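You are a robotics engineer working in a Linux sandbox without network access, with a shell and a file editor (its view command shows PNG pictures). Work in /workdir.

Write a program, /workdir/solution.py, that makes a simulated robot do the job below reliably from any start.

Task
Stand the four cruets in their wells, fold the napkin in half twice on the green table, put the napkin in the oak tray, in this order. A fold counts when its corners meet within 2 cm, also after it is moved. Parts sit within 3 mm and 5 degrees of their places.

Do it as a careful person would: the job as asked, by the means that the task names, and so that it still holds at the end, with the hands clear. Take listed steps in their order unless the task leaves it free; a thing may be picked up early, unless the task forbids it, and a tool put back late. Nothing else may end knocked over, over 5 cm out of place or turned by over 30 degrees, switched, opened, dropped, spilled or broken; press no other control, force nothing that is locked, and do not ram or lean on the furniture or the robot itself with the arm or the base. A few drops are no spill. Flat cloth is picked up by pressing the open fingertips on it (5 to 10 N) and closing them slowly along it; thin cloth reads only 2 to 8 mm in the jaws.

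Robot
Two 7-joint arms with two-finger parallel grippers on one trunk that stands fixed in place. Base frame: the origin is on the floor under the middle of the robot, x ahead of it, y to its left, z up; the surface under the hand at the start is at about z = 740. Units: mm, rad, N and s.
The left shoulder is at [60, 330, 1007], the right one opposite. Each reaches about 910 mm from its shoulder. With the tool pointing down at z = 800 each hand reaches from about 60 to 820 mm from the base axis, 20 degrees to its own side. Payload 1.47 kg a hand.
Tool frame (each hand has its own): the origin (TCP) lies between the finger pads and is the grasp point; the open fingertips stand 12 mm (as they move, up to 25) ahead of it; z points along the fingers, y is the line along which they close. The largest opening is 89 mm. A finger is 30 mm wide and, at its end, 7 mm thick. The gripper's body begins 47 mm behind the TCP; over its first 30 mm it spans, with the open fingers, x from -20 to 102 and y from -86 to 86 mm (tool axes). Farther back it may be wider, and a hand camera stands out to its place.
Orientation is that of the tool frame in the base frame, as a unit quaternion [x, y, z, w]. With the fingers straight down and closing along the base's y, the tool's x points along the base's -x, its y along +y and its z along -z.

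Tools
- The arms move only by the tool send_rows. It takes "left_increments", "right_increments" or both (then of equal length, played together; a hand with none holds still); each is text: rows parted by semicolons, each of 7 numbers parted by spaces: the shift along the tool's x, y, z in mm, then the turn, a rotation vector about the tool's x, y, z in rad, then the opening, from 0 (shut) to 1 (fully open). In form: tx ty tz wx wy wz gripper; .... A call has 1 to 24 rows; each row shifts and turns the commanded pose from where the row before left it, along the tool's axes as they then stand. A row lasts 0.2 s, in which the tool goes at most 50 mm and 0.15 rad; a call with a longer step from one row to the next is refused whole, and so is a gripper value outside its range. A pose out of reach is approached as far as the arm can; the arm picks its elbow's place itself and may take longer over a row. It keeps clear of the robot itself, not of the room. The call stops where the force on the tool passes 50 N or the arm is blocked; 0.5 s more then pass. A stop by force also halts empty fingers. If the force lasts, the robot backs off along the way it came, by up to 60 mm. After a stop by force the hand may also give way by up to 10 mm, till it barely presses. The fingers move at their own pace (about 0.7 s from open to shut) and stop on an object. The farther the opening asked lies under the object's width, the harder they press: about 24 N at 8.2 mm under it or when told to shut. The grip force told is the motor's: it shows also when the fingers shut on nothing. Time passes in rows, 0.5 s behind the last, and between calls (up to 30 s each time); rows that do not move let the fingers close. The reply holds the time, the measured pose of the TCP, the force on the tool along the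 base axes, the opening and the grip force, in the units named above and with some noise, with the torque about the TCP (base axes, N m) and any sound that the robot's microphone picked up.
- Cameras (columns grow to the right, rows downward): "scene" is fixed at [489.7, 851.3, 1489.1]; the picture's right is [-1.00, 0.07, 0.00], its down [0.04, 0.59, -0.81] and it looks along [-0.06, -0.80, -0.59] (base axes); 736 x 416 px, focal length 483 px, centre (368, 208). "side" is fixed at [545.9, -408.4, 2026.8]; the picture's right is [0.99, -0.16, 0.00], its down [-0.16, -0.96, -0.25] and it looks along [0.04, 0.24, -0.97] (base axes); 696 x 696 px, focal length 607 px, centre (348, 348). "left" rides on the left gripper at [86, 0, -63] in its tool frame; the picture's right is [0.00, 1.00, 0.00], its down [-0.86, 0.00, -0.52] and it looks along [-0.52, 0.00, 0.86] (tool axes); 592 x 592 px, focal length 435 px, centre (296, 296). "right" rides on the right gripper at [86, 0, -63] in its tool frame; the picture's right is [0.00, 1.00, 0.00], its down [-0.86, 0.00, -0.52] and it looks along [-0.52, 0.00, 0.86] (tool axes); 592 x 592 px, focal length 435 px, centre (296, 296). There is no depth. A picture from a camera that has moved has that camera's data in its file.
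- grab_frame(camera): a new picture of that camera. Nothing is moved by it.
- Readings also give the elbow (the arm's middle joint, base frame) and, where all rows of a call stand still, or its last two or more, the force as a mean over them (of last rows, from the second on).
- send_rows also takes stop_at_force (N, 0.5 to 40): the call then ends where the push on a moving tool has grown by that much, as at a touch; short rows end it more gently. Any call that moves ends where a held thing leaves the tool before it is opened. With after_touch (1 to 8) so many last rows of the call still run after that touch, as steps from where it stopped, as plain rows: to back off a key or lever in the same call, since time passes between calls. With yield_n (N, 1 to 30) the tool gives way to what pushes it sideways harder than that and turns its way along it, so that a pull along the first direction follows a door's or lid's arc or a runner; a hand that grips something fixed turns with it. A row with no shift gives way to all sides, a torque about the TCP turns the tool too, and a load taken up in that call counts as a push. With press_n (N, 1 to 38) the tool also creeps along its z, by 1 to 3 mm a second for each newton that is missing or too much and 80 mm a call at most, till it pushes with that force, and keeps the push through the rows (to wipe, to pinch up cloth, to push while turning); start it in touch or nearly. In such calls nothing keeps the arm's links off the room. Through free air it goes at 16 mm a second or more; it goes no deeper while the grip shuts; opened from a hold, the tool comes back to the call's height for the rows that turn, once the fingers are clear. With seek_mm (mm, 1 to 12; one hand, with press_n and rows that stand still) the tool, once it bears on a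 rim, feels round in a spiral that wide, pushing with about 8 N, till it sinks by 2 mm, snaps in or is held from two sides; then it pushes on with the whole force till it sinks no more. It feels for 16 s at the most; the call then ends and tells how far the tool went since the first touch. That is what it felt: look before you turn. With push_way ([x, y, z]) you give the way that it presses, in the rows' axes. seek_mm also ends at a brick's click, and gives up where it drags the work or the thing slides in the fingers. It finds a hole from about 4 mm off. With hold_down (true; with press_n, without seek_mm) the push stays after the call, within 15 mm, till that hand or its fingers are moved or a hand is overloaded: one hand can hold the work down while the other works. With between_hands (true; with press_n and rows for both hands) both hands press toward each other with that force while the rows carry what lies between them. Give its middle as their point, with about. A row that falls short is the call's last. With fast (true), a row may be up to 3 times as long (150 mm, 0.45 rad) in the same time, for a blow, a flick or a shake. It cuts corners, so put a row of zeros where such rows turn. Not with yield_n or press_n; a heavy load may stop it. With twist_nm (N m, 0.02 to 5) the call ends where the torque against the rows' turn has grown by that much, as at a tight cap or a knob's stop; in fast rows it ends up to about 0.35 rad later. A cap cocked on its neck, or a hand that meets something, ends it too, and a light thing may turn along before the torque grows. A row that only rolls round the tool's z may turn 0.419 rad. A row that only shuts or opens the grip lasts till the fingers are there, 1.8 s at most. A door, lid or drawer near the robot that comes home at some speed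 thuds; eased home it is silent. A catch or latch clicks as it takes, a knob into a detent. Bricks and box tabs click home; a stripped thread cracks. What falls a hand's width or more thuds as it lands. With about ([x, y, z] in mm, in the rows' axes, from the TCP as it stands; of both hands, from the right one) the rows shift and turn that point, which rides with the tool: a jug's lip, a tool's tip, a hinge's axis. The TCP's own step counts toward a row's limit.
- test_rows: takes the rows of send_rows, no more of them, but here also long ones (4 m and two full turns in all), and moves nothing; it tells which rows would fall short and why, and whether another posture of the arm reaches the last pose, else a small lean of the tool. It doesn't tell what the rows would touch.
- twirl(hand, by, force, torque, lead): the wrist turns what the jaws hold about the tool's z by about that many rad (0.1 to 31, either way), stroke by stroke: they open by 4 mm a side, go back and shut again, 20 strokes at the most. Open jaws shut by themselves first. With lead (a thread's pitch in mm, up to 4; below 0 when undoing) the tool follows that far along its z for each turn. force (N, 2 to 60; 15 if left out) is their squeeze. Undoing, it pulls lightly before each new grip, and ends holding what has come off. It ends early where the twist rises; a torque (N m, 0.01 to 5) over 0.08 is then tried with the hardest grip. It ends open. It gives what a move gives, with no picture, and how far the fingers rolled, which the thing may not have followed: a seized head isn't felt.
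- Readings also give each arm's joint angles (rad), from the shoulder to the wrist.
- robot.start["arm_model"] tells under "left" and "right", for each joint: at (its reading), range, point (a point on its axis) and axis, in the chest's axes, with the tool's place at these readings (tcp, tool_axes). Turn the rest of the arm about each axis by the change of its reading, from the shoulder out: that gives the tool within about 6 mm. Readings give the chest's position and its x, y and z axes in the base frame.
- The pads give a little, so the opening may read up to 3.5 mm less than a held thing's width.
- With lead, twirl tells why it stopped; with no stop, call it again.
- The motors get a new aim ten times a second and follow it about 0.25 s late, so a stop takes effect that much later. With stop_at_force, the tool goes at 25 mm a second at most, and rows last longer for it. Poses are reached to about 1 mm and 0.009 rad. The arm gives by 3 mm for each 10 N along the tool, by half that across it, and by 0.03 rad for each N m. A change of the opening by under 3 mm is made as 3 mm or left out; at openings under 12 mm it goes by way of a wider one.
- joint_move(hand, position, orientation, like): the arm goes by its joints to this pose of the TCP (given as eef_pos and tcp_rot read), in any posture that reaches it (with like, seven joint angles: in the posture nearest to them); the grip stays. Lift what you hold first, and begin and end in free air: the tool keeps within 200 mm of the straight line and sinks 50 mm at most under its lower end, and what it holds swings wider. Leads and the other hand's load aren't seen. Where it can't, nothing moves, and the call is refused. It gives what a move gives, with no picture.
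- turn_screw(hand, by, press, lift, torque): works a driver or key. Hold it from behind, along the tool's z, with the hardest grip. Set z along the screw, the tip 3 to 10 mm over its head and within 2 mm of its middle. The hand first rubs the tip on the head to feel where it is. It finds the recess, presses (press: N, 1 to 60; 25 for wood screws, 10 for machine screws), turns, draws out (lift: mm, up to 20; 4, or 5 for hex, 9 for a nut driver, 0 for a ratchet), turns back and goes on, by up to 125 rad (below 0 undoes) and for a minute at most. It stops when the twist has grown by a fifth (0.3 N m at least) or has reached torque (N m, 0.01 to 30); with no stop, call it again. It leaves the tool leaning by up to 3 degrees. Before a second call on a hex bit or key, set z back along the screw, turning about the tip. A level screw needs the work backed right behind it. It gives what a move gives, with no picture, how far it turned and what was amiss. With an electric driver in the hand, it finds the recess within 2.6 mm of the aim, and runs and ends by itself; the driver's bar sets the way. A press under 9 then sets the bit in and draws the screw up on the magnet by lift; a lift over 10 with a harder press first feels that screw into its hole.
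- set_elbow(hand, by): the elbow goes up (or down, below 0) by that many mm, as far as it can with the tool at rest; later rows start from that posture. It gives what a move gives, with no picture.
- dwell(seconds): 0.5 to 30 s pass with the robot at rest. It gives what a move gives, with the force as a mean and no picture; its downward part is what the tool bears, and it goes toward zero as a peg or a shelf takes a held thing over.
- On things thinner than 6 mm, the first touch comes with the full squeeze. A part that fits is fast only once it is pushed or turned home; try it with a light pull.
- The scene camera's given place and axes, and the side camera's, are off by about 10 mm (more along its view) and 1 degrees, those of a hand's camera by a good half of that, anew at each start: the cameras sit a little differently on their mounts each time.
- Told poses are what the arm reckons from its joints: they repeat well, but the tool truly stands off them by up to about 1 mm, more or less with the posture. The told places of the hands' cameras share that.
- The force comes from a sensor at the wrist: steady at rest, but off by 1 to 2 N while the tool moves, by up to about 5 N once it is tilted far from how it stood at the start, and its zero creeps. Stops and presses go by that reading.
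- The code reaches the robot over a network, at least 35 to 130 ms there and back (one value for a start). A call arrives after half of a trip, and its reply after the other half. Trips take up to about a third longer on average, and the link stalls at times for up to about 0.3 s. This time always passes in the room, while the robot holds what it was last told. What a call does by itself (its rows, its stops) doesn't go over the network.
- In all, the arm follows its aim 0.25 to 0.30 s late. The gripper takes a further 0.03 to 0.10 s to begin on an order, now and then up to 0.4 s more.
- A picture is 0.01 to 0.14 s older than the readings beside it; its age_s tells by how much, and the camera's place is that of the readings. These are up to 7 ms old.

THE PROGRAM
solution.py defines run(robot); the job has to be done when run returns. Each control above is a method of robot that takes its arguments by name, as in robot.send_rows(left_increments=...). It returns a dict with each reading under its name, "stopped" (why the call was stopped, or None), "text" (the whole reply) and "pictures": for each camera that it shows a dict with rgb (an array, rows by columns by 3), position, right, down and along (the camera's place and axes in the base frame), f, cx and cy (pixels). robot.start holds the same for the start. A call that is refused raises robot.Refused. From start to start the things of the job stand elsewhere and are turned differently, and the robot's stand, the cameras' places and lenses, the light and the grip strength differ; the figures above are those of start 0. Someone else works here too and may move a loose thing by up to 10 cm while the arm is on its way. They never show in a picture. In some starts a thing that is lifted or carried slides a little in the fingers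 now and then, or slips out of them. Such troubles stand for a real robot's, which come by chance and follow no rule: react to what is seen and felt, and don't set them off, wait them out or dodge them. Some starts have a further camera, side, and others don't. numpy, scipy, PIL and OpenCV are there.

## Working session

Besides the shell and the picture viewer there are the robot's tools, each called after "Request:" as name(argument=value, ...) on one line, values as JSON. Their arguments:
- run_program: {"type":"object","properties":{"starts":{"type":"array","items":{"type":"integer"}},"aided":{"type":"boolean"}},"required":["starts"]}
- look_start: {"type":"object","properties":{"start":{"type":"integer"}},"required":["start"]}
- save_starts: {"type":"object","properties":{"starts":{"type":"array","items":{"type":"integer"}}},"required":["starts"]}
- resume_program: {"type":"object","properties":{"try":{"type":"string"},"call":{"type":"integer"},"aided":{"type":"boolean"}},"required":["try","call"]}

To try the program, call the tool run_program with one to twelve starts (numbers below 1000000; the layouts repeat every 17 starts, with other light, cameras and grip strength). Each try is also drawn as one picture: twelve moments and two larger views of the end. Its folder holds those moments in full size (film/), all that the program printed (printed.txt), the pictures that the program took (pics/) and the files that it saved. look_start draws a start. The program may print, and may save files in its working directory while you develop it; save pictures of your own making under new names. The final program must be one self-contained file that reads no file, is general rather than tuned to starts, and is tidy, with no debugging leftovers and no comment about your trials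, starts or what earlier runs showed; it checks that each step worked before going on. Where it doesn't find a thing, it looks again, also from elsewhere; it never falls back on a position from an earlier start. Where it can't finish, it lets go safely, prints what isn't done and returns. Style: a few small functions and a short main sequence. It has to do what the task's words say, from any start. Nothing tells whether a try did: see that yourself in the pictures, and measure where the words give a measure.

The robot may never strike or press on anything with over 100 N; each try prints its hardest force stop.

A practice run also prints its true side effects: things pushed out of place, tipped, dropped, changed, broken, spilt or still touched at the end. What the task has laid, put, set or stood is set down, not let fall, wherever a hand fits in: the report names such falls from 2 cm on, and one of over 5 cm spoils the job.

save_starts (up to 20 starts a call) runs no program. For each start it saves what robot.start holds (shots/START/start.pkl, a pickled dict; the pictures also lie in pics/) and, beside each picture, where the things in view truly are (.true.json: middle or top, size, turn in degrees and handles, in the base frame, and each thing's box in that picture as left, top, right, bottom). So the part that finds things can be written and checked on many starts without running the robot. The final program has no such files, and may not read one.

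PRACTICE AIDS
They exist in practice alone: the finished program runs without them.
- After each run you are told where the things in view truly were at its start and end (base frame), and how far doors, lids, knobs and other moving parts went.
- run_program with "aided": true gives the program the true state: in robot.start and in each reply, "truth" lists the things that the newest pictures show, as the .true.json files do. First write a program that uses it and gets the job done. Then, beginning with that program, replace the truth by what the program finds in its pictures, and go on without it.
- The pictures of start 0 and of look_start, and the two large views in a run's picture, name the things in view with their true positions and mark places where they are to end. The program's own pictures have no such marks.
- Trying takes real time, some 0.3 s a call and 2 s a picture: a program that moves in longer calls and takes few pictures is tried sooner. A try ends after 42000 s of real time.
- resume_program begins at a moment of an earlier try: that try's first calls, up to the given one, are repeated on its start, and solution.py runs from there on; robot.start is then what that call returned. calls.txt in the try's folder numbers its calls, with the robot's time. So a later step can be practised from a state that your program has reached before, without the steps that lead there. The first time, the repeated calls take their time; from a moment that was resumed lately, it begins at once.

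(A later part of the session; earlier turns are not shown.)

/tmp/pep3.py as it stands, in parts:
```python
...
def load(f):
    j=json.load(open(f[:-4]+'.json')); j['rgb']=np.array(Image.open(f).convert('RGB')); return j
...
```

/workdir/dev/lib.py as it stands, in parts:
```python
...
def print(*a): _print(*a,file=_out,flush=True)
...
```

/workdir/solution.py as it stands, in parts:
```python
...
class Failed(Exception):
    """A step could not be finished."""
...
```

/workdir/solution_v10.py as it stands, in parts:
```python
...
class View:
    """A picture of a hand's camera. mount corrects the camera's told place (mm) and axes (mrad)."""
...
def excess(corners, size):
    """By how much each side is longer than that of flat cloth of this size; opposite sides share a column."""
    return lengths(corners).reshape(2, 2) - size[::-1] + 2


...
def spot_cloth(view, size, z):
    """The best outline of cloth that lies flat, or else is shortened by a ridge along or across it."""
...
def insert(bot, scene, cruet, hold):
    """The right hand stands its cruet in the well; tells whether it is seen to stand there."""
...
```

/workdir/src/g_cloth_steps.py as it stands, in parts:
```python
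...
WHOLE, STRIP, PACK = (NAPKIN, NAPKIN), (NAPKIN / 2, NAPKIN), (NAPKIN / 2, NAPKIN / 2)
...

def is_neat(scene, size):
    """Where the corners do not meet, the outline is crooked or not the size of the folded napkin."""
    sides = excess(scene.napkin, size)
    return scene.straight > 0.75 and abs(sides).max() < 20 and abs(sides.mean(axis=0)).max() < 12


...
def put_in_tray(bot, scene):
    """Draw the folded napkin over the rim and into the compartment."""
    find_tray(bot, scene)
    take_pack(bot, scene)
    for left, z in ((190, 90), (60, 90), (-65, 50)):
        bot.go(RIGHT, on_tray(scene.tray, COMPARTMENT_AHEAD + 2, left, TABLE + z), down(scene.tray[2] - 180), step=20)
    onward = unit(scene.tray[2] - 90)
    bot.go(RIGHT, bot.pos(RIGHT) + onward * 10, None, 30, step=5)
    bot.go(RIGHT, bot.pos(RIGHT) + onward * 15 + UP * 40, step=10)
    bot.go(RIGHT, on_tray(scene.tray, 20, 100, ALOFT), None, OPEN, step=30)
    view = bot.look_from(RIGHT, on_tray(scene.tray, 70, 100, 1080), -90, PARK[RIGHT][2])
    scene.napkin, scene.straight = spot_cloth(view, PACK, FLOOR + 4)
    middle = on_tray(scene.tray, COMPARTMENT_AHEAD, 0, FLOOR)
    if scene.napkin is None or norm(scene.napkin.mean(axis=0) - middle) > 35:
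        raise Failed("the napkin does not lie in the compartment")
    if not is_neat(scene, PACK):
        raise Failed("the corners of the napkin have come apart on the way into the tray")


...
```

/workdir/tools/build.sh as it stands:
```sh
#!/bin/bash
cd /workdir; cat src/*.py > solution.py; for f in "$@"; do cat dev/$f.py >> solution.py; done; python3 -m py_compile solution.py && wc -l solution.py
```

View /tmp/m.png

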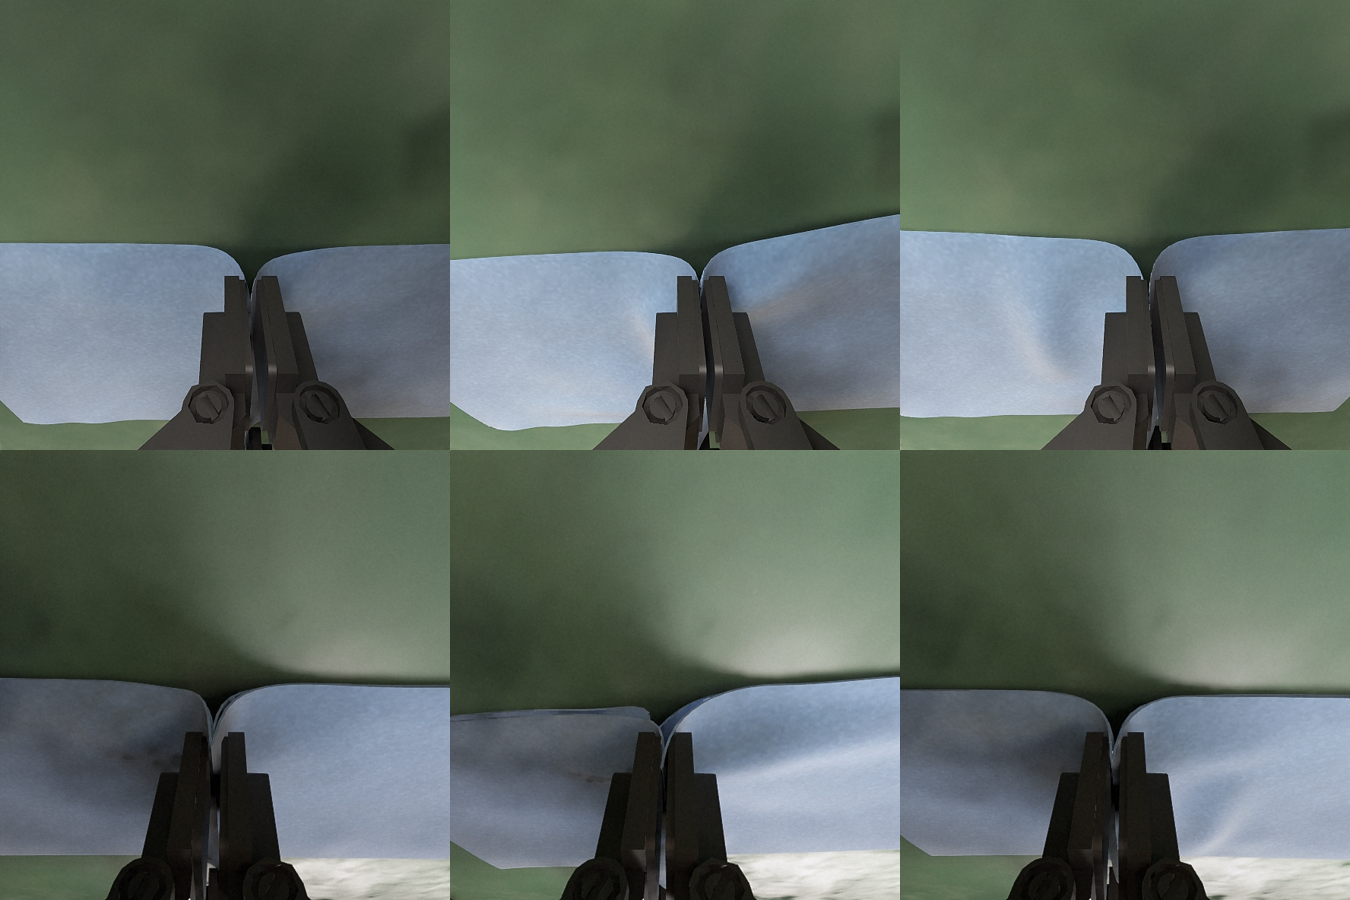

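```bash
cd /workdir; python3 - <<'E'
L=[l.split() for l in open('runs/101_start3724/calls.txt')]
t=0;s=''
for l in L[:226]:
    dt=float(l[1])-t;t=float(l[1])
    k=l[3][0]
    s+=('\n%s G '%l[0] if k=='g' else '%s%.1f '%(k,dt))
print(s)
E
cat src/f_cruet_steps.py | sed -n 1,384p
```

```text
j1.4 j1.3 j1.2 j1.3 j1.3 
6 G j1.5 j1.2 j1.2 s0.8 
11 G s3.2 
13 G s2.8 
15 G s1.4 
17 G s3.1 
19 G s3.0 
21 G s2.1 j1.2 j1.3 j1.2 j1.4 j2.0 j1.4 
29 G j3.0 j2.2 
32 G j9.2 j2.8 j1.4 j1.2 j1.3 s1.1 
39 G s1.0 s3.2 
42 G s0.9 s1.4 
45 G s1.5 s1.0 s1.0 s1.4 j0.8 s1.3 
52 G s1.0 s3.3 
55 G s0.9 s1.3 
58 G s0.9 
60 G s1.4 s3.7 
63 G j1.0 s1.6 
66 G s1.5 s0.8 s3.1 s1.0 s1.5 s0.8 
73 G j1.4 j1.3 s1.0 
77 G s1.0 s3.3 
80 G s0.8 s1.4 
83 G s0.9 
85 G s2.3 s2.4 
88 G s6.3 s2.5 s1.0 s1.5 j2.1 j1.7 j2.0 j1.6 s1.0 
98 G s1.8 s3.2 
101 G s0.9 s1.4 
104 G s1.7 
106 G s1.7 s1.1 s1.0 s1.2 s1.0 s1.0 s1.1 
114 G s1.3 j1.1 s2.1 
118 G s1.2 s0.8 s3.1 s1.0 s1.4 s0.8 
125 G j2.1 j2.8 s1.0 
129 G s0.9 s3.2 
132 G s0.8 s2.0 
135 G s1.0 
137 G s1.0 s1.0 s1.0 s1.2 
142 G s3.4 s1.0 s1.4 j2.2 j2.0 j2.4 j2.5 s0.9 
151 G s1.8 s3.1 
154 G s0.9 s1.3 
157 G s1.0 
159 G s1.0 s1.2 s1.0 s1.0 s1.0 s1.1 s1.1 
167 G s1.3 j1.0 s2.2 
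171 G s1.3 s0.8 s3.1 s1.0 s1.4 s0.8 
178 G j1.9 j2.4 s1.8 
182 G s1.1 s3.5 
185 G s1.0 s1.9 
188 G s1.6 
190 G s1.6 s1.0 s1.0 s1.0 s1.0 s1.0 s1.0 s1.1 
199 G s1.3 j1.3 s2.7 
203 G s1.5 s0.9 s3.0 s1.0 s1.4 s0.8 
210 G s1.3 j1.1 j1.2 j1.2 
215 G j1.6 j1.3 j1.3 j1.3 
220 G j1.8 j1.3 j1.5 j1.3 j1.7 s1.5 


# ---------------------------------------------------------------- the cruets

GRASP = 50.0            # height of the grip above a cruet's foot
LYING_GRASP = 33.0      # and above the table, when it has fallen over
SLIDE = 10.0            # a cruet that has slid farther than this in the fingers is set down and gripped anew
WELL_TUCK = 130.0       # keeps the right elbow off the wall behind the tray
TRAY_LOOKOUTS = PARK[RIGHT][0], (560, -130, 1100), (450, -60, 1120)
CRUET_LOOKOUTS = ((500, 100, 1120), 90), ((500, 400, 1100), 270)
SEARCH = (400, 300), (650, 300), (450, 20), (700, 20)
TIPPING_WRIST = np.array([345.0, -10.0, 0.0])       # above this place the right wrist can lay the hand nearly level


def find_tray(bot, scene):
    """Look for the tray from high up; gives the view that shows it."""
    known = scene.tray is not None
    for pos in ([on_tray(scene.tray, 70, 100, 1080)] if known else []) + list(TRAY_LOOKOUTS):
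        view = bot.look_from(RIGHT, pos, -90, PARK[RIGHT][2])
        tray = spot_tray(view, scene.tray[2] if known else None)
        if tray is not None:
            scene.tray = tray
            return view
    raise Failed("the tray is not to be seen")


def measure_tray(bot, scene):
    """Circle the empty wells with the right hand's camera."""
    for _ in range(3):
        find_tray(bot, scene)
        yaw, views = scene.tray[2], []
        bot.swing(RIGHT, on_tray(scene.tray, WELLS_AHEAD, 30, 930), down(yaw - 90), WELL_TUCK)
        for ahead, left, z, turn in ((0, 30, 930, -90), (-30, 0, 930, -180), (0, -30, 930, -260), (0, 30, 840, -260),
                                     (0, 0, 840, -175), (0, 0, 840, -90)):
            bot.go(RIGHT, on_tray(scene.tray, WELLS_AHEAD + ahead, left, z), down(yaw + turn))
            views.append(bot.look(RIGHT))
        tray = fit_tray(views, scene.tray)
        if tray is not None:
            scene.tray = tray
            return
    raise Failed("the wells are not to be made out")


def distance(hand, points):
    return norm(points[..., :2] - SHOULDER[hand], axis=-1)


def hand_for(point):
    return RIGHT if distance(RIGHT, point) <= REACH else LEFT


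def tuck_for(hand, point):
    return np.interp(point[1], [-150, 100], [WELL_TUCK, 60]) * (hand == RIGHT)


def room(points, others):
    """How far the nearest of the other cruets stands from these points, as far as that matters."""
    return min([norm((point - other)[:2]) for point in points for other in others] + [75])


def others_of(scene, cruet):
    """The places that the other cruets take up now or later."""
    return [*scene.feet.values(), *(well_of(scene.tray, other) for other in CRUETS if other != cruet)]


def places(scene, cruet, centre, half):
    """Where near centre this cruet may stand: on the table, off the leaflet behind the tray and off the others."""
    feet = grid(at(centre, 0), half, min(3.0, half / 45)).reshape(-1, 3)
    feet[:, 2] = ground_at(scene.tray, feet)
    ahead, left = (feet[:, :2] - scene.tray[:2]).T
    free = (ahead > -200) & (left > -130) & ((ahead < 250) | (left > 380)) & (distance(LEFT, feet) < 1100)
    for other in [foot for which, foot in scene.feet.items() if which != cruet]:
        free &= norm((feet - other)[:, :2], axis=1) > 25
    return feet[free]


def note_cruet(scene, cruet, views, centre, half):
    """Look for a standing cruet near centre; gives its foot, which the scene keeps, or None."""
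    foot = spot_cruet(views, cruet, places(scene, cruet, centre, half))
    if foot is not None:
        scene.feet[cruet] = foot
    return foot


def survey_cruets(bot, scene):
    """See the cruets from both sides with the left hand's camera, which calibrates it too."""
    views = [bot.look_from(LEFT, *lookout) for lookout in CRUET_LOOKOUTS]
    middle = np.mean([view.eye for view in views], axis=0)
    fit_cruets(views, places(scene, None, middle, 330))
    for some in (views, views[:1], views[1:]):
        for cruet in reversed(CRUETS):
            if cruet not in scene.feet:
                note_cruet(scene, cruet, some, middle, 330)
    scene.table = views[0]


def look_around(bot, scene, place):
    """Two views of a place, from either side of the arm's way to it."""
    hand = hand_for(place)
    bearing = heading_of(place[:2] - SHOULDER[hand])
    middle = at(SHOULDER[hand], 1050) + unit(bearing) * np.clip(distance(hand, place) - 40, 260, 540)
    middle[1] = max(middle[1], scene.tray[1] + 130)
    spots = [middle + unit(bearing + turn) * 90 for turn in (-90, 90)]
    return [bot.look_from(hand, spot, heading_of(place - spot), tuck_for(hand, spot)) for spot in spots]


def take_fallen(bot, cruet, hand, point, rot):
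    """Grip a lying cruet and lift it; tells whether the hand holds it."""
    bot.park(OTHER[hand])
    bot.swing(hand, at(point, ALOFT), rot, tuck_for(hand, point))
    bot.go(hand, point + UP * 70, rot, 2 * cruet.radius + 20)
    if not bot.go(hand, point, stop_at_force=6):
        bot.grip([hand], [2 * cruet.radius + 4, 0])
    if not holds(bot, hand, cruet):
        bot.grip([hand], [2 * cruet.radius + 20])
    bot.go(hand, at(point, ALOFT))
    return holds(bot, hand, cruet)


def put_fallen(bot, cruet, hand, point, rot):
    """Bring the held cruet to the table and let go of it; gives the place."""
    if not bot.swing(hand, at(point, ALOFT), rot, tuck_for(hand, point)):
        bot.go(hand, point + UP * 25, rot)
    if holds(bot, hand, cruet):
        bot.go(hand, point - UP * 10, stop_at_force=3, step=4)
    bot.grip([hand], [2 * cruet.radius + 4, 2 * cruet.radius + 20])
    bot.go(hand, at(bot.pos(hand), ALOFT))
    return bot.pos(hand)


def stand_up(bot, scene, cruet, point, heading):
    """Lay a fallen cruet in a free lane, its top ahead; or, where it lies so, take it aslant and tip it upright.

    Gives the place to look for it afterwards."""
    others = others_of(scene, cruet)
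    free = max(range(-120, 21, 20), key=lambda y: min(abs(y - other[1]) for other in others))
    lane = np.array([490, free, TABLE + LYING_GRASP])

    def cost(yaw):
        roll = abs(wrap(yaw + 180 - heading_of(point[:2] - SHOULDER[hand_for(point)])))
        return max(roll, 120) - 2 * room([point - unit(yaw) * out for out in (50, 90)], others)
    if norm(point - lane) < 30 and abs(wrap(heading)) < 15:
        hand, taken, goal = RIGHT, down(heading + 180, 30, heading + 180), lane + [90, 0, 3]
        outward = heading_of(goal - TIPPING_WRIST)
        put = down(outward + 180, 60, outward)
    else:
        yaw = min(heading, heading + 180, key=cost)
        hand, taken, goal, put = hand_for(point), down(yaw), lane, down(yaw - heading)
    return put_fallen(bot, cruet, hand, goal, put) if take_fallen(bot, cruet, hand, point, taken) else point


def find_cruet(bot, scene, cruet):
    """Search the table for a cruet, beginning where it was left, and stand it up if it has fallen over.

    Tells whether it stands. One that lies hard by the others has to wait until they are gone."""
    waiting = [at(place, TABLE) for place in (scene.left_at.get(cruet, SEARCH[1]), *SEARCH, scene.tray)]
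    for _ in range(14):
        place = waiting.pop(0)
        views = look_around(bot, scene, place)
        foot, heading = spot_fallen(views, cruet, places(scene, cruet, place, 180))
        if foot is not None:
            point = foot + unit(heading) * 36 + UP * (LYING_GRASP - cruet.radius)
            if room([point], scene.feet.values()) < cruet.radius + 45:
                break
            scene.left_at[cruet] = at(stand_up(bot, scene, cruet, point, heading), TABLE)
            waiting[:0] = scene.left_at[cruet], place
        elif note_cruet(scene, cruet, views, place, 180) is not None:
            return True
        if not waiting:
            break
    return False


def grasp_rotation(hand, foot, cruet, others):
    """Fingers and camera clear of the other cruets; leaning outward where the arm is at full stretch."""
    bearing, beyond = heading_of(foot[:2] - SHOULDER[hand]), distance(hand, foot) - REACH
    rolls = np.arange(-40, 41, 10) if beyond > 0 else np.arange(-130, 101, 10)

    def cost(yaw):
        across = unit(yaw + 90)
        fingers = room([foot + across * side * (cruet.radius + out) for side in (-1, 1) for out in (0, 30)], others)
        camera = room([foot - unit(yaw) * out for out in (40, 80)], others)
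        return abs(wrap(yaw - (bearing + 180 if hand == LEFT else 270))) / 90 - fingers / 5 - min(camera, 50) / 20
    yaw = min(bearing + 180 + SIDE[hand] * rolls, key=cost)
    return down(yaw, beyond / 3 + 8 if beyond > 0 else 0, yaw + 180)


def holds(bot, hand, cruet):
    return abs(bot.gap(hand) - 2 * cruet.radius + 0.5) < 2.5


def foot_held(bot, hand, hold):
    return bot.pos(hand) + bot.rot(hand).apply(hold)


def approach(bot, scene, cruet, hand):
    """Bring the open hand over the cruet; tells whether it stands where it was last seen."""
    foot = scene.feet.pop(cruet)
    rot = grasp_rotation(hand, foot, cruet, others_of(scene, cruet))
    bot.park(OTHER[hand])
    bot.swing(hand, at(foot, ALOFT + 15), rot, tuck_for(hand, foot))
    bot.go(hand, foot + UP * 122, rot, 2 * cruet.radius + 26)
    seen = note_cruet(scene, cruet, [bot.look(hand)], foot, 50)
    return seen is not None and norm(seen - foot) < 20


def take(bot, scene, cruet, hand):
    """Grip the cruet under the hand; gives its foot in the tool's frame, or None."""
    width, foot = 2 * cruet.radius, scene.feet.pop(cruet)
    bot.go(hand, foot + UP * 115)
    if not bot.go(hand, foot + UP * GRASP, stop_at_force=6):
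        foot = fit_foot(bot.look(hand), cruet, foot)
        if not bot.go(hand, foot + UP * GRASP, stop_at_force=6):
            bot.grip([hand], [width + 4, 0])
        if holds(bot, hand, cruet):
            scene.taken = bot.pos(hand), bot.rot(hand)
            return bot.rot(hand).inv().apply(fit_foot(bot.look(hand), cruet, foot) - bot.pos(hand))
        bot.grip([hand], [width + 26])
    bot.go(hand, at(bot.pos(hand), ALOFT))
    return None


def secure(bot, hand, cruet, hold):
    """Whether the cruet is still squeezed and has not slid far."""
    if not holds(bot, hand, cruet) or bot.now[hand + "_grasp_force"] < 10:
        return False
    foot = foot_held(bot, hand, hold)
    return foot[2] - fit_sunk(bot.look(hand), cruet, foot)[2] < SLIDE


def carry(bot, scene, cruet, hand, hold, goal, rot):
    """Take the held cruet to above a point, as low as the other things allow; tells whether that went well.

    A low way is gone in short legs, since a cruet that slides down to its neck would be dragged over the table."""
    start, turn = bot.pos(hand), (bot.rot(hand) * rot.inv()).as_rotvec()
    way = np.linspace(start, goal, 50)[:, :2]
    crowded = any(norm(way - other[:2], axis=1).min() < 75 for other in scene.feet.values())
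    z = ALOFT if crowded or ground_at(scene.tray, start) > TABLE else start[2] + 45
    if bot.go(hand, start + UP * 25) or not secure(bot, hand, cruet, hold):
        return False
    legs = 1 if z == ALOFT else 1 + int(norm(way[-1] - way[0]) / 60)
    for rest in np.linspace(1, 0, legs + 1):
        stopped = bot.go(hand, at(goal + (start - goal) * rest, z), Rot.from_rotvec(turn * rest) * rot, step=30)
        if stopped or not holds(bot, hand, cruet):
            return False
    return secure(bot, hand, cruet, hold)


def lower(bot, scene, cruet, hand, hold):
    """Lower the held cruet until it is felt to stand; tells whether it does, or is gone from the fingers."""
    foot = foot_held(bot, hand, hold)
    scene.feet[cruet] = at(foot, ground_at(scene.tray, foot))
    touched = bot.go(hand, bot.pos(hand) + scene.feet[cruet] - foot - UP * 8, stop_at_force=4, step=4)
    return bool(touched) or bot.gap(hand) < cruet.radius


def set_down(bot, scene, cruet, hand, hold):
    """Stand the cruet, if it is still between the fingers, and let go. Where nothing bears it, it is put back."""
    if bot.gap(hand) > cruet.radius and not lower(bot, scene, cruet, hand, hold):
        pos, rot = scene.taken
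        bot.go(hand, at(bot.pos(hand), ALOFT))
        bot.go(hand, at(pos, ALOFT), rot)
        lower(bot, scene, cruet, hand, hold)
    bot.grip([hand], [2 * cruet.radius + 24])
    bot.go(hand, at(bot.pos(hand), ALOFT))


def relay_spot(scene, foot):
    """An even, free place that both hands reach: not far from foot, but well off the edges of table and napkin.

    The floor looks even too, so the place must lie as far onto the table as the tray's near end, and a bit more."""
    spots = grid(np.array([450, 300, TABLE]), 200, 10.0).reshape(-1, 3)
    on_table = (spots - at(scene.tray, TABLE)) @ unit(scene.tray[2]) > 15 - TRAY_SIZE[0] / 2
    spots = spots[on_table & (distance(RIGHT, spots) < REACH - 15) & (distance(LEFT, spots) > 280)]
    rings = np.concatenate([circle(12) * radius for radius in (10, 25, 50, 80)])
    uneven = np.nan_to_num(scene.table.colours(spots[:, None] + rings).std(axis=1).max(axis=1), nan=1)
    crowding = sum(np.maximum(0, 90 - norm(spots - other, axis=1)) for other in scene.feet.values())
    return spots[np.argmin(norm(spots - foot, axis=1) + 3000 * uneven + 100 * crowding)]


def relay(bot, scene, cruet, hold):
    """The left hand sets its cruet down where the right hand reaches it."""
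    foot = foot_held(bot, LEFT, hold)
    spot = relay_spot(scene, foot)
    before, after = (heading_of(point[:2] - SHOULDER[LEFT]) for point in (foot, spot))
    turn = Rot.from_euler("z", after - before, degrees=True)
    carry(bot, scene, cruet, LEFT, hold, spot + turn.apply(bot.pos(LEFT) - foot), turn * bot.rot(LEFT))
    set_down(bot, scene, cruet, LEFT, hold)


def sink(bot, well, hold, feel):
    """Lower the held cruet into the well; tells whether it reached the floor. With feel, it may search on the rim."""
    def above_floor():
        return foot_held(bot, RIGHT, hold)[2] - FLOOR
    rot, lead = bot.rot(RIGHT), bot.rot(RIGHT).apply(hold)
    for _ in range(2):
        bot.go(RIGHT, well - lead + UP * 14, rot)
    bot.go(RIGHT, at(well, FLOOR - 8) - lead, rot, stop_at_force=5, step=3)
    before = np.inf
    while 3 < above_floor() < before - 1:
        before = above_floor()
        bot.grip([RIGHT], [0] * 8, press_n=10)
    if above_floor() > 4 and feel:
        bot.grip([RIGHT], [0] * 3, press_n=10, seek_mm=6)
    return above_floor() < 4


def beside_wells(scene):
    return on_tray(scene.tray, WELLS_AHEAD, 260, ALOFT)


def seat(bot, scene, cruet, hold):
    """Look at the well and at the held cruet and put one in the other; tells whether it is in.

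    The hand comes from beside the tray, and goes back there with a cruet that does not go in."""
    for feel in (False, False, True):
        rot = down(scene.tray[2] - 90)
        if ground_at(scene.tray, bot.pos(RIGHT)) == TABLE or bot.pos(RIGHT)[2] > ALOFT + 50:
            bot.swing(RIGHT, beside_wells(scene), rot, WELL_TUCK)
        if not holds(bot, RIGHT, cruet) or bot.go(RIGHT, at(well_of(scene.tray, cruet), ALOFT), rot):
            break
        view = bot.look(RIGHT)
        tray = fit_well(view, scene.tray, cruet)
        if tray is None:
            find_tray(bot, scene)
            continue
        slid = bot.rot(RIGHT).inv().apply(fit_sunk(view, cruet, foot_held(bot, RIGHT, hold)) - bot.pos(RIGHT))
        scene.tray = tray
        if norm(slid - hold) > SLIDE:
            break
        if sink(bot, well_of(tray, cruet), slid, feel):
            return True
        bot.go(RIGHT, at(bot.pos(RIGHT), ALOFT))
    if holds(bot, RIGHT, cruet):
        bot.go(RIGHT, beside_wells(scene))
    return False


def seen_in_well(bot, scene, cruet):
    well = well_of(scene.tray, cruet)
    bot.go(RIGHT, at(well, ALOFT), down(scene.tray[2] - 90))
    return stands_in(bot.look(RIGHT), cruet, well)


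def insert(bot, scene, cruet, hold):
    """The right hand stands its cruet in the well; tells whether it is seen to stand there."""
    arrived = carry(bot, scene, cruet, RIGHT, hold, beside_wells(scene), down(scene.tray[2] - 90))
    if not (arrived and seat(bot, scene, cruet, hold)):
        set_down(bot, scene, cruet, RIGHT, hold)
        return False
    bot.grip([RIGHT], [2 * cruet.radius + 16])
    bot.go(RIGHT, at(bot.pos(RIGHT), ALOFT))
    return seen_in_well(bot, scene, cruet)


def stand_cruet(bot, scene, cruet):
    """Bring a cruet from wherever it is to its well; tells whether that worked."""
    for _ in range(8):
        if cruet not in scene.feet and not find_cruet(bot, scene, cruet):
            break
        hand = hand_for(scene.feet[cruet])
        hold = take(bot, scene, cruet, hand) if approach(bot, scene, cruet, hand) else None
        if hold is not None and hand == LEFT:
            relay(bot, scene, cruet, hold)
        done = hold is not None and hand == RIGHT and insert(bot, scene, cruet, hold)
        scene.left_at[cruet] = bot.pos(hand)
        if done:
            return True
    return False


def stand_cruets(bot, scene):
    measure_tray(bot, scene)
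    survey_cruets(bot, scene)
    seated = []
    for _ in range(3):
        seated += [cruet for cruet in CRUETS if cruet not in seated and stand_cruet(bot, scene, cruet)]
        bot.grip([RIGHT], [OPEN])
        view = find_tray(bot, scene)
        seated = [cruet for cruet in seated
                  if stands_in(view, cruet, well_of(scene.tray, cruet)) or seen_in_well(bot, scene, cruet)]
        if len(seated) == len(CRUETS):
            return
    raise Failed("not in their wells: " + ", ".join(cruet.name for cruet in CRUETS if cruet not in seated))
```

View /workdir/runs/101_start3724/film.png

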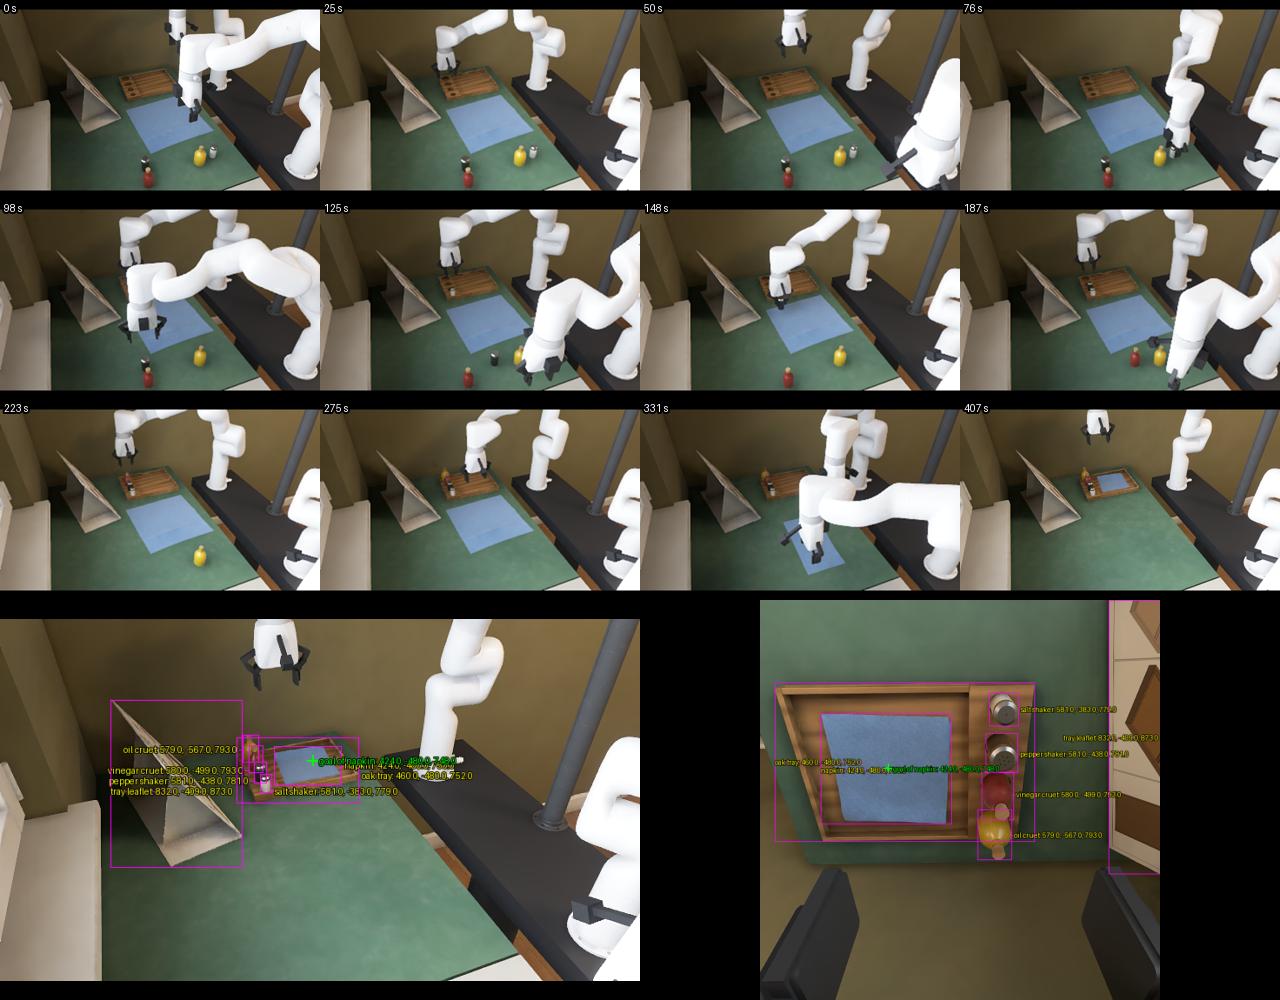

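```bash
cd /workdir; python3 - <<'E'
import glob
for d in sorted(glob.glob('runs/101_*')):
    if d.endswith('3727'): continue
    L=[l.split() for l in open(d+'/calls.txt')]
    dt=[float(L[i][1])-float(L[i-1][1]) for i in range(1,len(L))]
    s=''.join(('|' if L[i+1][3][0]=='g' else '%.1f '%x if L[i+1][3][0]=='s' else '') for i,x in enumerate(dt))
    print(d[-4:],' | '.join(s.split('|')[-5:]))
E
```

```text
3717 2.4 1.0 1.2 8.4 1.6 1.9 2.1 3.4 1.4 1.2 1.5  | 2.9 1.2 1.0 1.2 1.9 12.5 2.0 1.6 1.8 2.1 3.2 1.4 1.1 1.5 2.8  |  | 1.7 1.0 1.3 2.8 1.6 0.8 2.0 2.1 2.0 1.0 1.6 2.2  | 
3718 2.5 1.0 1.2 14.0 1.6 1.8 2.4 3.3 0.8 1.2 2.2  | 2.8 1.2 1.8 1.4 1.9 3.0 1.6 2.0 2.0 3.2 1.4 1.4 2.1 2.8  |  | 1.6 1.0 1.2 2.8 1.6 0.8 2.4 2.0 2.0 1.1 1.7 2.2  | 
3719 1.9 1.2 1.3 9.5 1.8 1.9 2.3 4.2 1.4 1.5 2.4  | 2.2 1.5 1.1 1.3 1.9 2.5 1.7 2.1 2.1 3.5 1.5 1.1 1.9 2.9  |  | 1.7 1.2 1.4 2.9 1.7 1.0 2.9 2.2 2.0 1.2 1.7 2.3  | 
3720 2.5 1.0 1.2 7.8 2.3 1.6 1.8 2.2 3.2 1.4 1.2 1.6  | 2.0 2.0 1.0 1.8 2.2 2.6 1.6 1.8 2.1 3.2 1.4 1.4 1.7 2.9  |  | 1.6 1.0 1.2 2.9 1.6 0.8 2.0 2.1 2.1 1.0 1.6 2.2  | 
3721 1.7 1.8 1.2 9.7 1.6 2.0 1.6 3.4 0.8 1.2 1.6  | 2.8 2.1 1.8 1.3 2.2 2.7 2.4 1.8 2.1 3.2 0.8 1.4 2.1 3.7  |  | 1.7 1.9 1.2 3.4 1.6 0.9 2.8 2.1 2.0 1.2 1.7 2.2  | 
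3722 2.4 1.0 1.2 9.8 1.6 1.8 2.4 4.0 1.4 1.3 1.5  | 2.8 1.2 1.0 1.8 1.8 3.6 1.6 1.8 2.1 3.3 1.3 1.5 1.5 2.9  |  | 1.7 1.0 1.2 2.8 1.6 0.8 2.0 2.0 1.9 1.2 1.6 2.2  | 
3723 2.4 0.9 1.2 8.4 1.6 1.8 2.9 4.2 1.3 1.3 2.3  | 2.1 2.0 1.0 1.7 2.0 7.7 2.4 1.8 2.3 3.2 1.3 1.5 1.4 3.0  |  | 1.6 1.0 1.2 2.7 1.6 0.8 2.8 2.0 1.9 1.2 1.6 2.2  | 
3724 1.5 1.0 1.2 13.4 2.0 1.6 2.0 2.1 3.3 1.4 1.4 2.2  | 2.0 2.6 1.1 1.8 1.8 2.5 1.6 2.0 2.0 3.2 0.9 1.0 2.2 2.8  |  | 1.8 1.0 1.1 3.0 1.6 0.8 3.4 2.2 2.0 1.2 1.6 2.1  | 
3725 2.4 1.0 1.3 13.0 2.1 1.7 1.8 1.7 3.4 1.4 1.3 2.2  | 2.8 1.2 1.9 1.8 1.6 2.9 1.6 2.6 2.1 3.2 1.4 2.0 2.2 2.8  |  | 1.6 1.1 1.2 2.9 1.7 0.9 2.6 2.1 2.0 1.1 1.6 2.2  | 
3726 2.5 1.8 1.2 5.0 1.6 1.8 2.0 3.4 1.3 1.2 2.3  | 2.8 1.3 1.8 1.8 2.2 2.4 1.6 1.8 2.0 3.2 1.4 1.6 1.4 2.8  |  | 1.6 1.2 1.2 2.8 1.6 0.8 2.4 2.0 2.0 1.0 1.6 2.2  | 
3728 2.3 1.1 1.1 13.0 2.0 1.5 1.8 1.8 3.1 1.3 1.2 2.1  | 2.0 1.3 1.1 1.7 1.9 7.1 1.5 1.8 2.1 3.1 1.3 1.3 2.1 3.6  |  | 2.3 1.0 1.1 2.8 1.6 0.7 2.8 1.9 2.0 1.0 2.3 2.2  | 
```

```bash
cd /workdir; cat dev/lib45.py | cut -c1-200 | head -40; python3 - <<'E'
import glob,re
for n in ('087','088','089'):
    tot=0
    for f in sorted(glob.glob(f'runs/{n}_*/log.txt')):
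        for l in open(f):
            if l.startswith('CYC') and ' R3 ' not in l:
                tot+=1
                m=re.search(r'up \S+ (\S+)@(\d+) (\S+)@(\d+)',l)
                if m and (float(m.group(3))<2.85 or float(m.group(1))<2.3): print(n,f.split('start')[1][:4],l.strip()[4:230])
    print(n,'total',tot)
E
```

```text
# thickness against true offset of the layers; a second grip in place
STARTS=[3516,3518,3521,3523,3527,3540,3525,3528,3530,3533,3535,3538]
def _state(scene):
    c=np.array(K['napkin']['own_corners']); s=scene.napkin
    u=unit(heading_of(s[1]+s[2]-s[0]-s[3])-90); v=np.cross(UP,u)
    return dict(len=[round(norm(c[0]-c[1])),round(norm(c[2]-c[3]))],a=[round((c[0]-c[3])@u),round((c[0]-c[3])@v)],b=[round((c[1]-c[2])@u),round((c[1]-c[2])@v)],top=round(K['napkin']['top_z']-TABLE),ex
def _spots(bot,scene,lean):
    far_right, far_left, near_left, near_right = scene.napkin
    yaw = heading_of(far_left + near_left - far_right - near_right) - 90
    middle, half = scene.napkin.mean(axis=0), np.mean(lengths(scene.napkin)[1::2]) / 2
    far = middle + unit(yaw) * (half - 18) + unit(yaw + 90) * 1.4 + UP * 1.8
    near = middle - unit(yaw) * (half - 22) - unit(yaw + 90) * 1.5 + UP * max(1,2.5*lean/14)
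    spots = {LEFT: (far, down(yaw + 180, 10, yaw + 180), 0), RIGHT: (near, down(yaw, lean, yaw), 0)}
    bot.swing(LEFT, far + [30, 200, 190], down(yaw + 180), -180)
    bot.swing(RIGHT, near + UP * 130, down(yaw), -35)
    bot.go(LEFT, far + UP * 130)
    return spots
def _miss(bot,scene,spread,lean=0):
    spots=_spots(bot,scene,lean)
    bear_on(bot,spots,48,10); slide(bot,spots,0,1,10,RIGHT); squeeze(bot,spots)
    bot.play({hand: [(bot.pos(hand) + UP * 18, bot.rot(hand), 0)] * 5 for hand in spots})
    g=[round(thickness(bot,h),1) for h in SIDE]
    if spread:
        bot.line({hand: (bot.pos(hand) - UP * 17, None, None) for hand in spots}, step=6)
        bot.grip(spots, [0, 0], press_n=8); slide(bot, spots, 70, 3, 8); release(bot, spots, UP * 40, 70)
    else:
        bot.line({hand: (bot.pos(hand) - UP * 12, None, None) for hand in spots}, step=6)
        release(bot, spots, UP * 40, 50)
    bot.go(LEFT, bot.pos(LEFT) + [0, 350, 30])
    return g
def _stroke(bot,right,left,by,inside=55,F=5):
    stroke=unit(heading_of(left-right))*by
    bear_on(bot, span(bot, right, left, inside), 24, F)
    bot.line({hand: (bot.pos(hand) + stroke * SIDE[hand], None, None) for hand in SIDE}, step=3, press_n=F)
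    release(bot, SIDE, UP * 40)
def _edge(bot,scene,by,far=False):
    fr,fl,nl,nr=scene.napkin; t=0.8 if far else 0.2
    _stroke(bot,nr+(fr-nr)*t,nl+(fl-nl)*t,by,45)
087 total 0
088 3518 D 2 | pre[10, 14, 14] | sl 1.7s 3.6@7 2.1@22 [150, 154, 122, 150] | op 2.4s 9.1@0 6.8@0 | sh 1.0s 3.2@22 2.1@19 | up 1.6s 3.2@21 2.1@19 [142, 151, 120, 141]
088 3518 A 3 | pre[17, 21, 17] | sl 1.1s 10.8@1 10.8@3 [138, 162, 137, 153] | sq 20.6s 3.2@15 2.1@18 | up 1.6s 3.2@16 2.1@17 [126, 164, 120, 138]
088 3518 B 4 | pre[25, 28, 17] | sl 1.3s 3.2@10 6.1@5 [129, 166, 132, 151] | up 1.6s 2.9@21 2.1@21 [130, 160, 116, 147]
088 3523 B 2 | pre[7, 10, 18] | sl 1.3s 4.1@5 6.5@13 [139, 156, 140, 144] | up 1.8s 4.1@4 2.7@6 [133, 140, 113, 138]
088 3523 C 3 | pre[12, 14, 18] | sl 1.2s 4.9@1 6.8@9 [135, 160, 138, 145] | sh 5.9s 2.7@22 6.8@9 | up 2.5s 2.7@21 1.9@22 [131, 154, 124, 138]
088 3533 B 4 | pre[0, 1, 7] | sl 1.8s 3.6@10 3.3@13 [150, 141, 134, 147] | up 1.8s 3.6@10 2.6@13 [138, 134, 127, 135]
088 3535 C 0 | pre[4, 5, 20] | sl 1.6s 4.9@6 4.1@2 [142, 158, 151, 143] | sh 1.3s 3.2@28 1.9@27 | up 1.7s 2.7@27 1.9@27 [137, 152, 142, 136]
088 3535 B 3 | pre[9, 15, 18] | sl 1.6s 4.3@10 3.2@4 [144, 151, 124, 148] | up 1.7s 2.7@27 2.4@3 [134, 145, 115, 138]
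088 3535 C 4 | pre[12, 19, 17] | sl 1.8s 4.1@5 5.1@19 [136, 159, 134, 148] | sh 5.9s 4.1@5 5.1@19 | up 1.6s 4.1@5 2.4@11 [131, 145, 119, 140]
088 3538 D 0 | pre[-2, -1, 3] | sl 1.8s 1.5@27 4.0@28 [150, 153, 153, 148] | op 2.0s 5.5@0 7.7@0 | sh 1.0s 1.5@27 4.0@24 | up 1.5s 1.5@27 4.0@24 [142, 141, 141, 140]
088 total 56
089 3518 L1 0 | pre[2, 3, 3, 4, 9] | sl 1.5s 5.5@4 4.8@5 [141, 154, 145, 142] | sq 8.4s 2.9@21 2.5@16 | up 1.6s 2.9@22 2.5@16 [145, 151, 147, 145]
089 3521 S8 0 | pre[1, -2, 2, 0, 3] | sl 13.2s 6.0@2 6.0@5 [147, 153, 153, 145] | sq 9.9s 2.8@20 2.3@16 | up 1.7s 2.8@20 2.1@15 [148, 155, 150, 145]
089 3535 L1 0 | pre[1, 3, 5, 6, 9] | sl 1.8s 4.1@10 2.4@5 [139, 160, 148, 144] | sq 2.1s 3.2@18 1.6@25 | up 1.7s 3.2@19 1.6@25 [143, 160, 146, 146]
089 3535 S8 1 | pre[1, 1, 0, 2, 6] | sl 3.4s 2.7@27 1.9@26 [147, 149, 146, 143] | sq 0.0s 2.7@27 1.9@26 | up 1.8s 2.7@27 1.9@26 [148, 151, 148, 144]
089 total 48
```

```bash
cd /workdir; cat dev/e49.py | cut -c1-200; for f in runs/090_*/log.txt; do echo $(echo $f | cut -c15-18) sq=$(grep -c " squeeze" $f) sm=$(grep -c "smooth SM" $f) $(grep " squeeze" $f | sed -E "s/.*squeeze //; s/[()',]//g" | awk '{printf "[%s %s] ", $2,$5}') $(grep -E "^END" $f | cut -d' ' -f6-11) $(grep Stopped $f); done
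```

```text
# one provoked miss (upright fingers, or the open edge first), then the program's own way on
def _run(robot):
    global thickness
    k=STARTS.index(startno()) if startno() in STARTS else startno()
    bot,scene=Bot(robot),Scene(); measure_tray(bot,scene)
    try:
        fold_once(bot,scene); print('V v first',_state(scene))
        g=_miss(bot,scene,True,0); restore_strip(bot,scene); print('V v',g,_state(scene))
        _th=thickness
        def thickness(b,h):
            r=_th(b,h); print('V g',h,round(r,2)); return r
        fold_again(bot,scene); print('PACK',_nap()[:24]); thickness=_th
        put_in_tray(bot,scene)
    except Failed as e: print('Stopped',e)
3516 sq=4 sm=1 [1.9 1.9] [3.7 4.4] [3.3 4.4] [4.1 ] TRUE pairs 5 1 all 7
3521 sq=4 sm=1 [2.1 2.1] [3.2 4.4] [3.2 4.8] [3.7 ] TRUE pairs 5 1 all 6
3523 sq=4 sm=1 [1.9 1.9] [2.7 2.7] [3.2 3.5] [4.1 ] TRUE pairs 5 2 all 5
3525 sq=4 sm=1 [2.1 2.1] [2.9 3.9] [2.9 3.6] [8.1 ] TRUE pairs 6 32 all 33 Stopped the corners of the napkin have come apart on the way into the tray
3527 sq=4 sm=1 [2.2 2.2] [3.6 4.3] [2.9 4.3] [4.3 ] TRUE pairs 5 1 all 7
3528 sq=4 sm=1 [2.0 2.0] [3.1 4.8] [2.7 3.7] [3.7 ] TRUE pairs 4 1 all 5
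3530 sq=4 sm=1 [2.0 2.0] [3.1 3.9] [3.1 5.3] [3.6 ] TRUE pairs 6 2 all 6
3533 sq=4 sm=1 [2.0 2.0] [2.6 4.0] [2.6 3.6] [3.6 ] TRUE pairs 4 1 all 7
3538 sq=4 sm=1 [2.0 2.0] [2.9 5.3] [2.9 3.5] [3.3 ] TRUE pairs 6 1 all 6
3540 sq=4 sm=1 [1.9 1.9] [3.2 4.8] [3.2 4.5] [3.5 ] TRUE pairs 6 1 all 7
3544 sq=4 sm=1 [1.9 1.9] [2.7 4.6] [2.7 4.2] [6.8 ] TRUE pairs 6 3 all 7
3545 sq=4 sm=1 [2.0 2.0] [2.8 4.4] [2.8 4.0] [3.6 ] TRUE pairs 4 2 all 6
```

```bash
cd /workdir; cat > /tmp/st.py <<'E'
import sys,glob,json,os,numpy as np
sys.path.insert(0,'/workdir')
from PIL import Image
from multiprocessing import Pool
import solution_v10 as S
def one(d):
    f=sorted(glob.glob(d+'/pics/*_right.png'))[-1]
    j=json.load(open(f[:-4]+'.json')); j['rgb']=np.array(Image.open(f).convert('RGB'))
    c,s=S.spot_cloth(S.View(j,np.zeros(6)),S.PACK,S.FLOOR+4)
    if c is None: return (0,d[5:],None)
    return (round(s,2),d[5:],S.excess(c,S.PACK).round().astype(int).ravel().tolist(),open(d+'/printed.txt').read()[:7])
D=[d for d in sorted(glob.glob('runs/*_start3[67]*')) if d[5:8]>='069' and not os.path.exists(d+'/log.txt') and os.path.exists(d+'/printed.txt') and any(k in open(d+'/printed.txt').read() for k in('The cruets stand','come apart'))]
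with Pool(4) as p: R=p.map(one,D)
print(len(R))
for r in sorted(R)[:12]: print(r)
print(np.percentile([r[0] for r in R],[5,25,50]))
E
OMP_NUM_THREADS=1 python3 /tmp/st.py
```

```text
105
(np.float64(0.79), '101_start3727', [11, 33, 14, 4], 'Stopped')
(np.float64(0.87), '101_start3717', [7, -2, 6, 3], 'The cru')
(np.float64(0.89), '101_start3720', [3, 0, 5, -4], 'The cru')
(np.float64(0.9), '080_start3660', [10, 8, 7, -1], 'The cru')
(np.float64(0.9), '093_start3706', [26, 6, 33, 0], 'The cru')
(np.float64(0.91), '069_start3626', [5, 2, 5, -6], 'The cru')
(np.float64(0.91), '084_start3680', [1, 18, 13, -5], 'Stopped')
(np.float64(0.92), '069_start3627', [9, 7, 9, -1], 'The cru')
(np.float64(0.92), '079_start3645', [5, -3, 4, -3], 'The cru')
(np.float64(0.92), '079_start3653', [10, 4, 10, -2], 'The cru')
(np.float64(0.92), '082_start3669', [8, 4, 7, -2], 'The cru')
(np.float64(0.92), '082_start3670', [11, 6, 10, 3], 'The cru')
[0.91 0.93 0.95]
```

```bash
cd /workdir; python3 - <<'E'
p='src/g_cloth_steps.py'
s=open(p).read()
s=s.replace("def is_neat(scene, size):","def is_neat(scene, size, straight=0.75):")
s=s.replace("return scene.straight > 0.75 and abs(sides)","return scene.straight > straight and abs(sides)")
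s=s.replace("""    if not is_neat(scene, PACK):
        raise Failed("the corners of the napkin have come apart on the way into the tray")""","""    if not is_neat(scene, PACK, straight=0.82):
        raise Failed("the napkin lies in the tray, but its corners do not meet")""")
open(p,'w').write(s)
E
tools/build.sh; diff solution_v10.py solution.py; cp solution.py solution_v11.py; awk 'length>120' solution.py | wc -l
```

```text
1266 solution.py
1105c1105
< def is_neat(scene, size):
---
> def is_neat(scene, size, straight=0.75):
1108c1108
<     return scene.straight > 0.75 and abs(sides).max() < 20 and abs(sides.mean(axis=0)).max() < 12
---
>     return scene.straight > straight and abs(sides).max() < 20 and abs(sides.mean(axis=0)).max() < 12
1238,1239c1238,1239
<     if not is_neat(scene, PACK):
<         raise Failed("the corners of the napkin have come apart on the way into the tray")
---
>     if not is_neat(scene, PACK, straight=0.82):
>         raise Failed("the napkin lies in the tray, but its corners do not meet")
0
```

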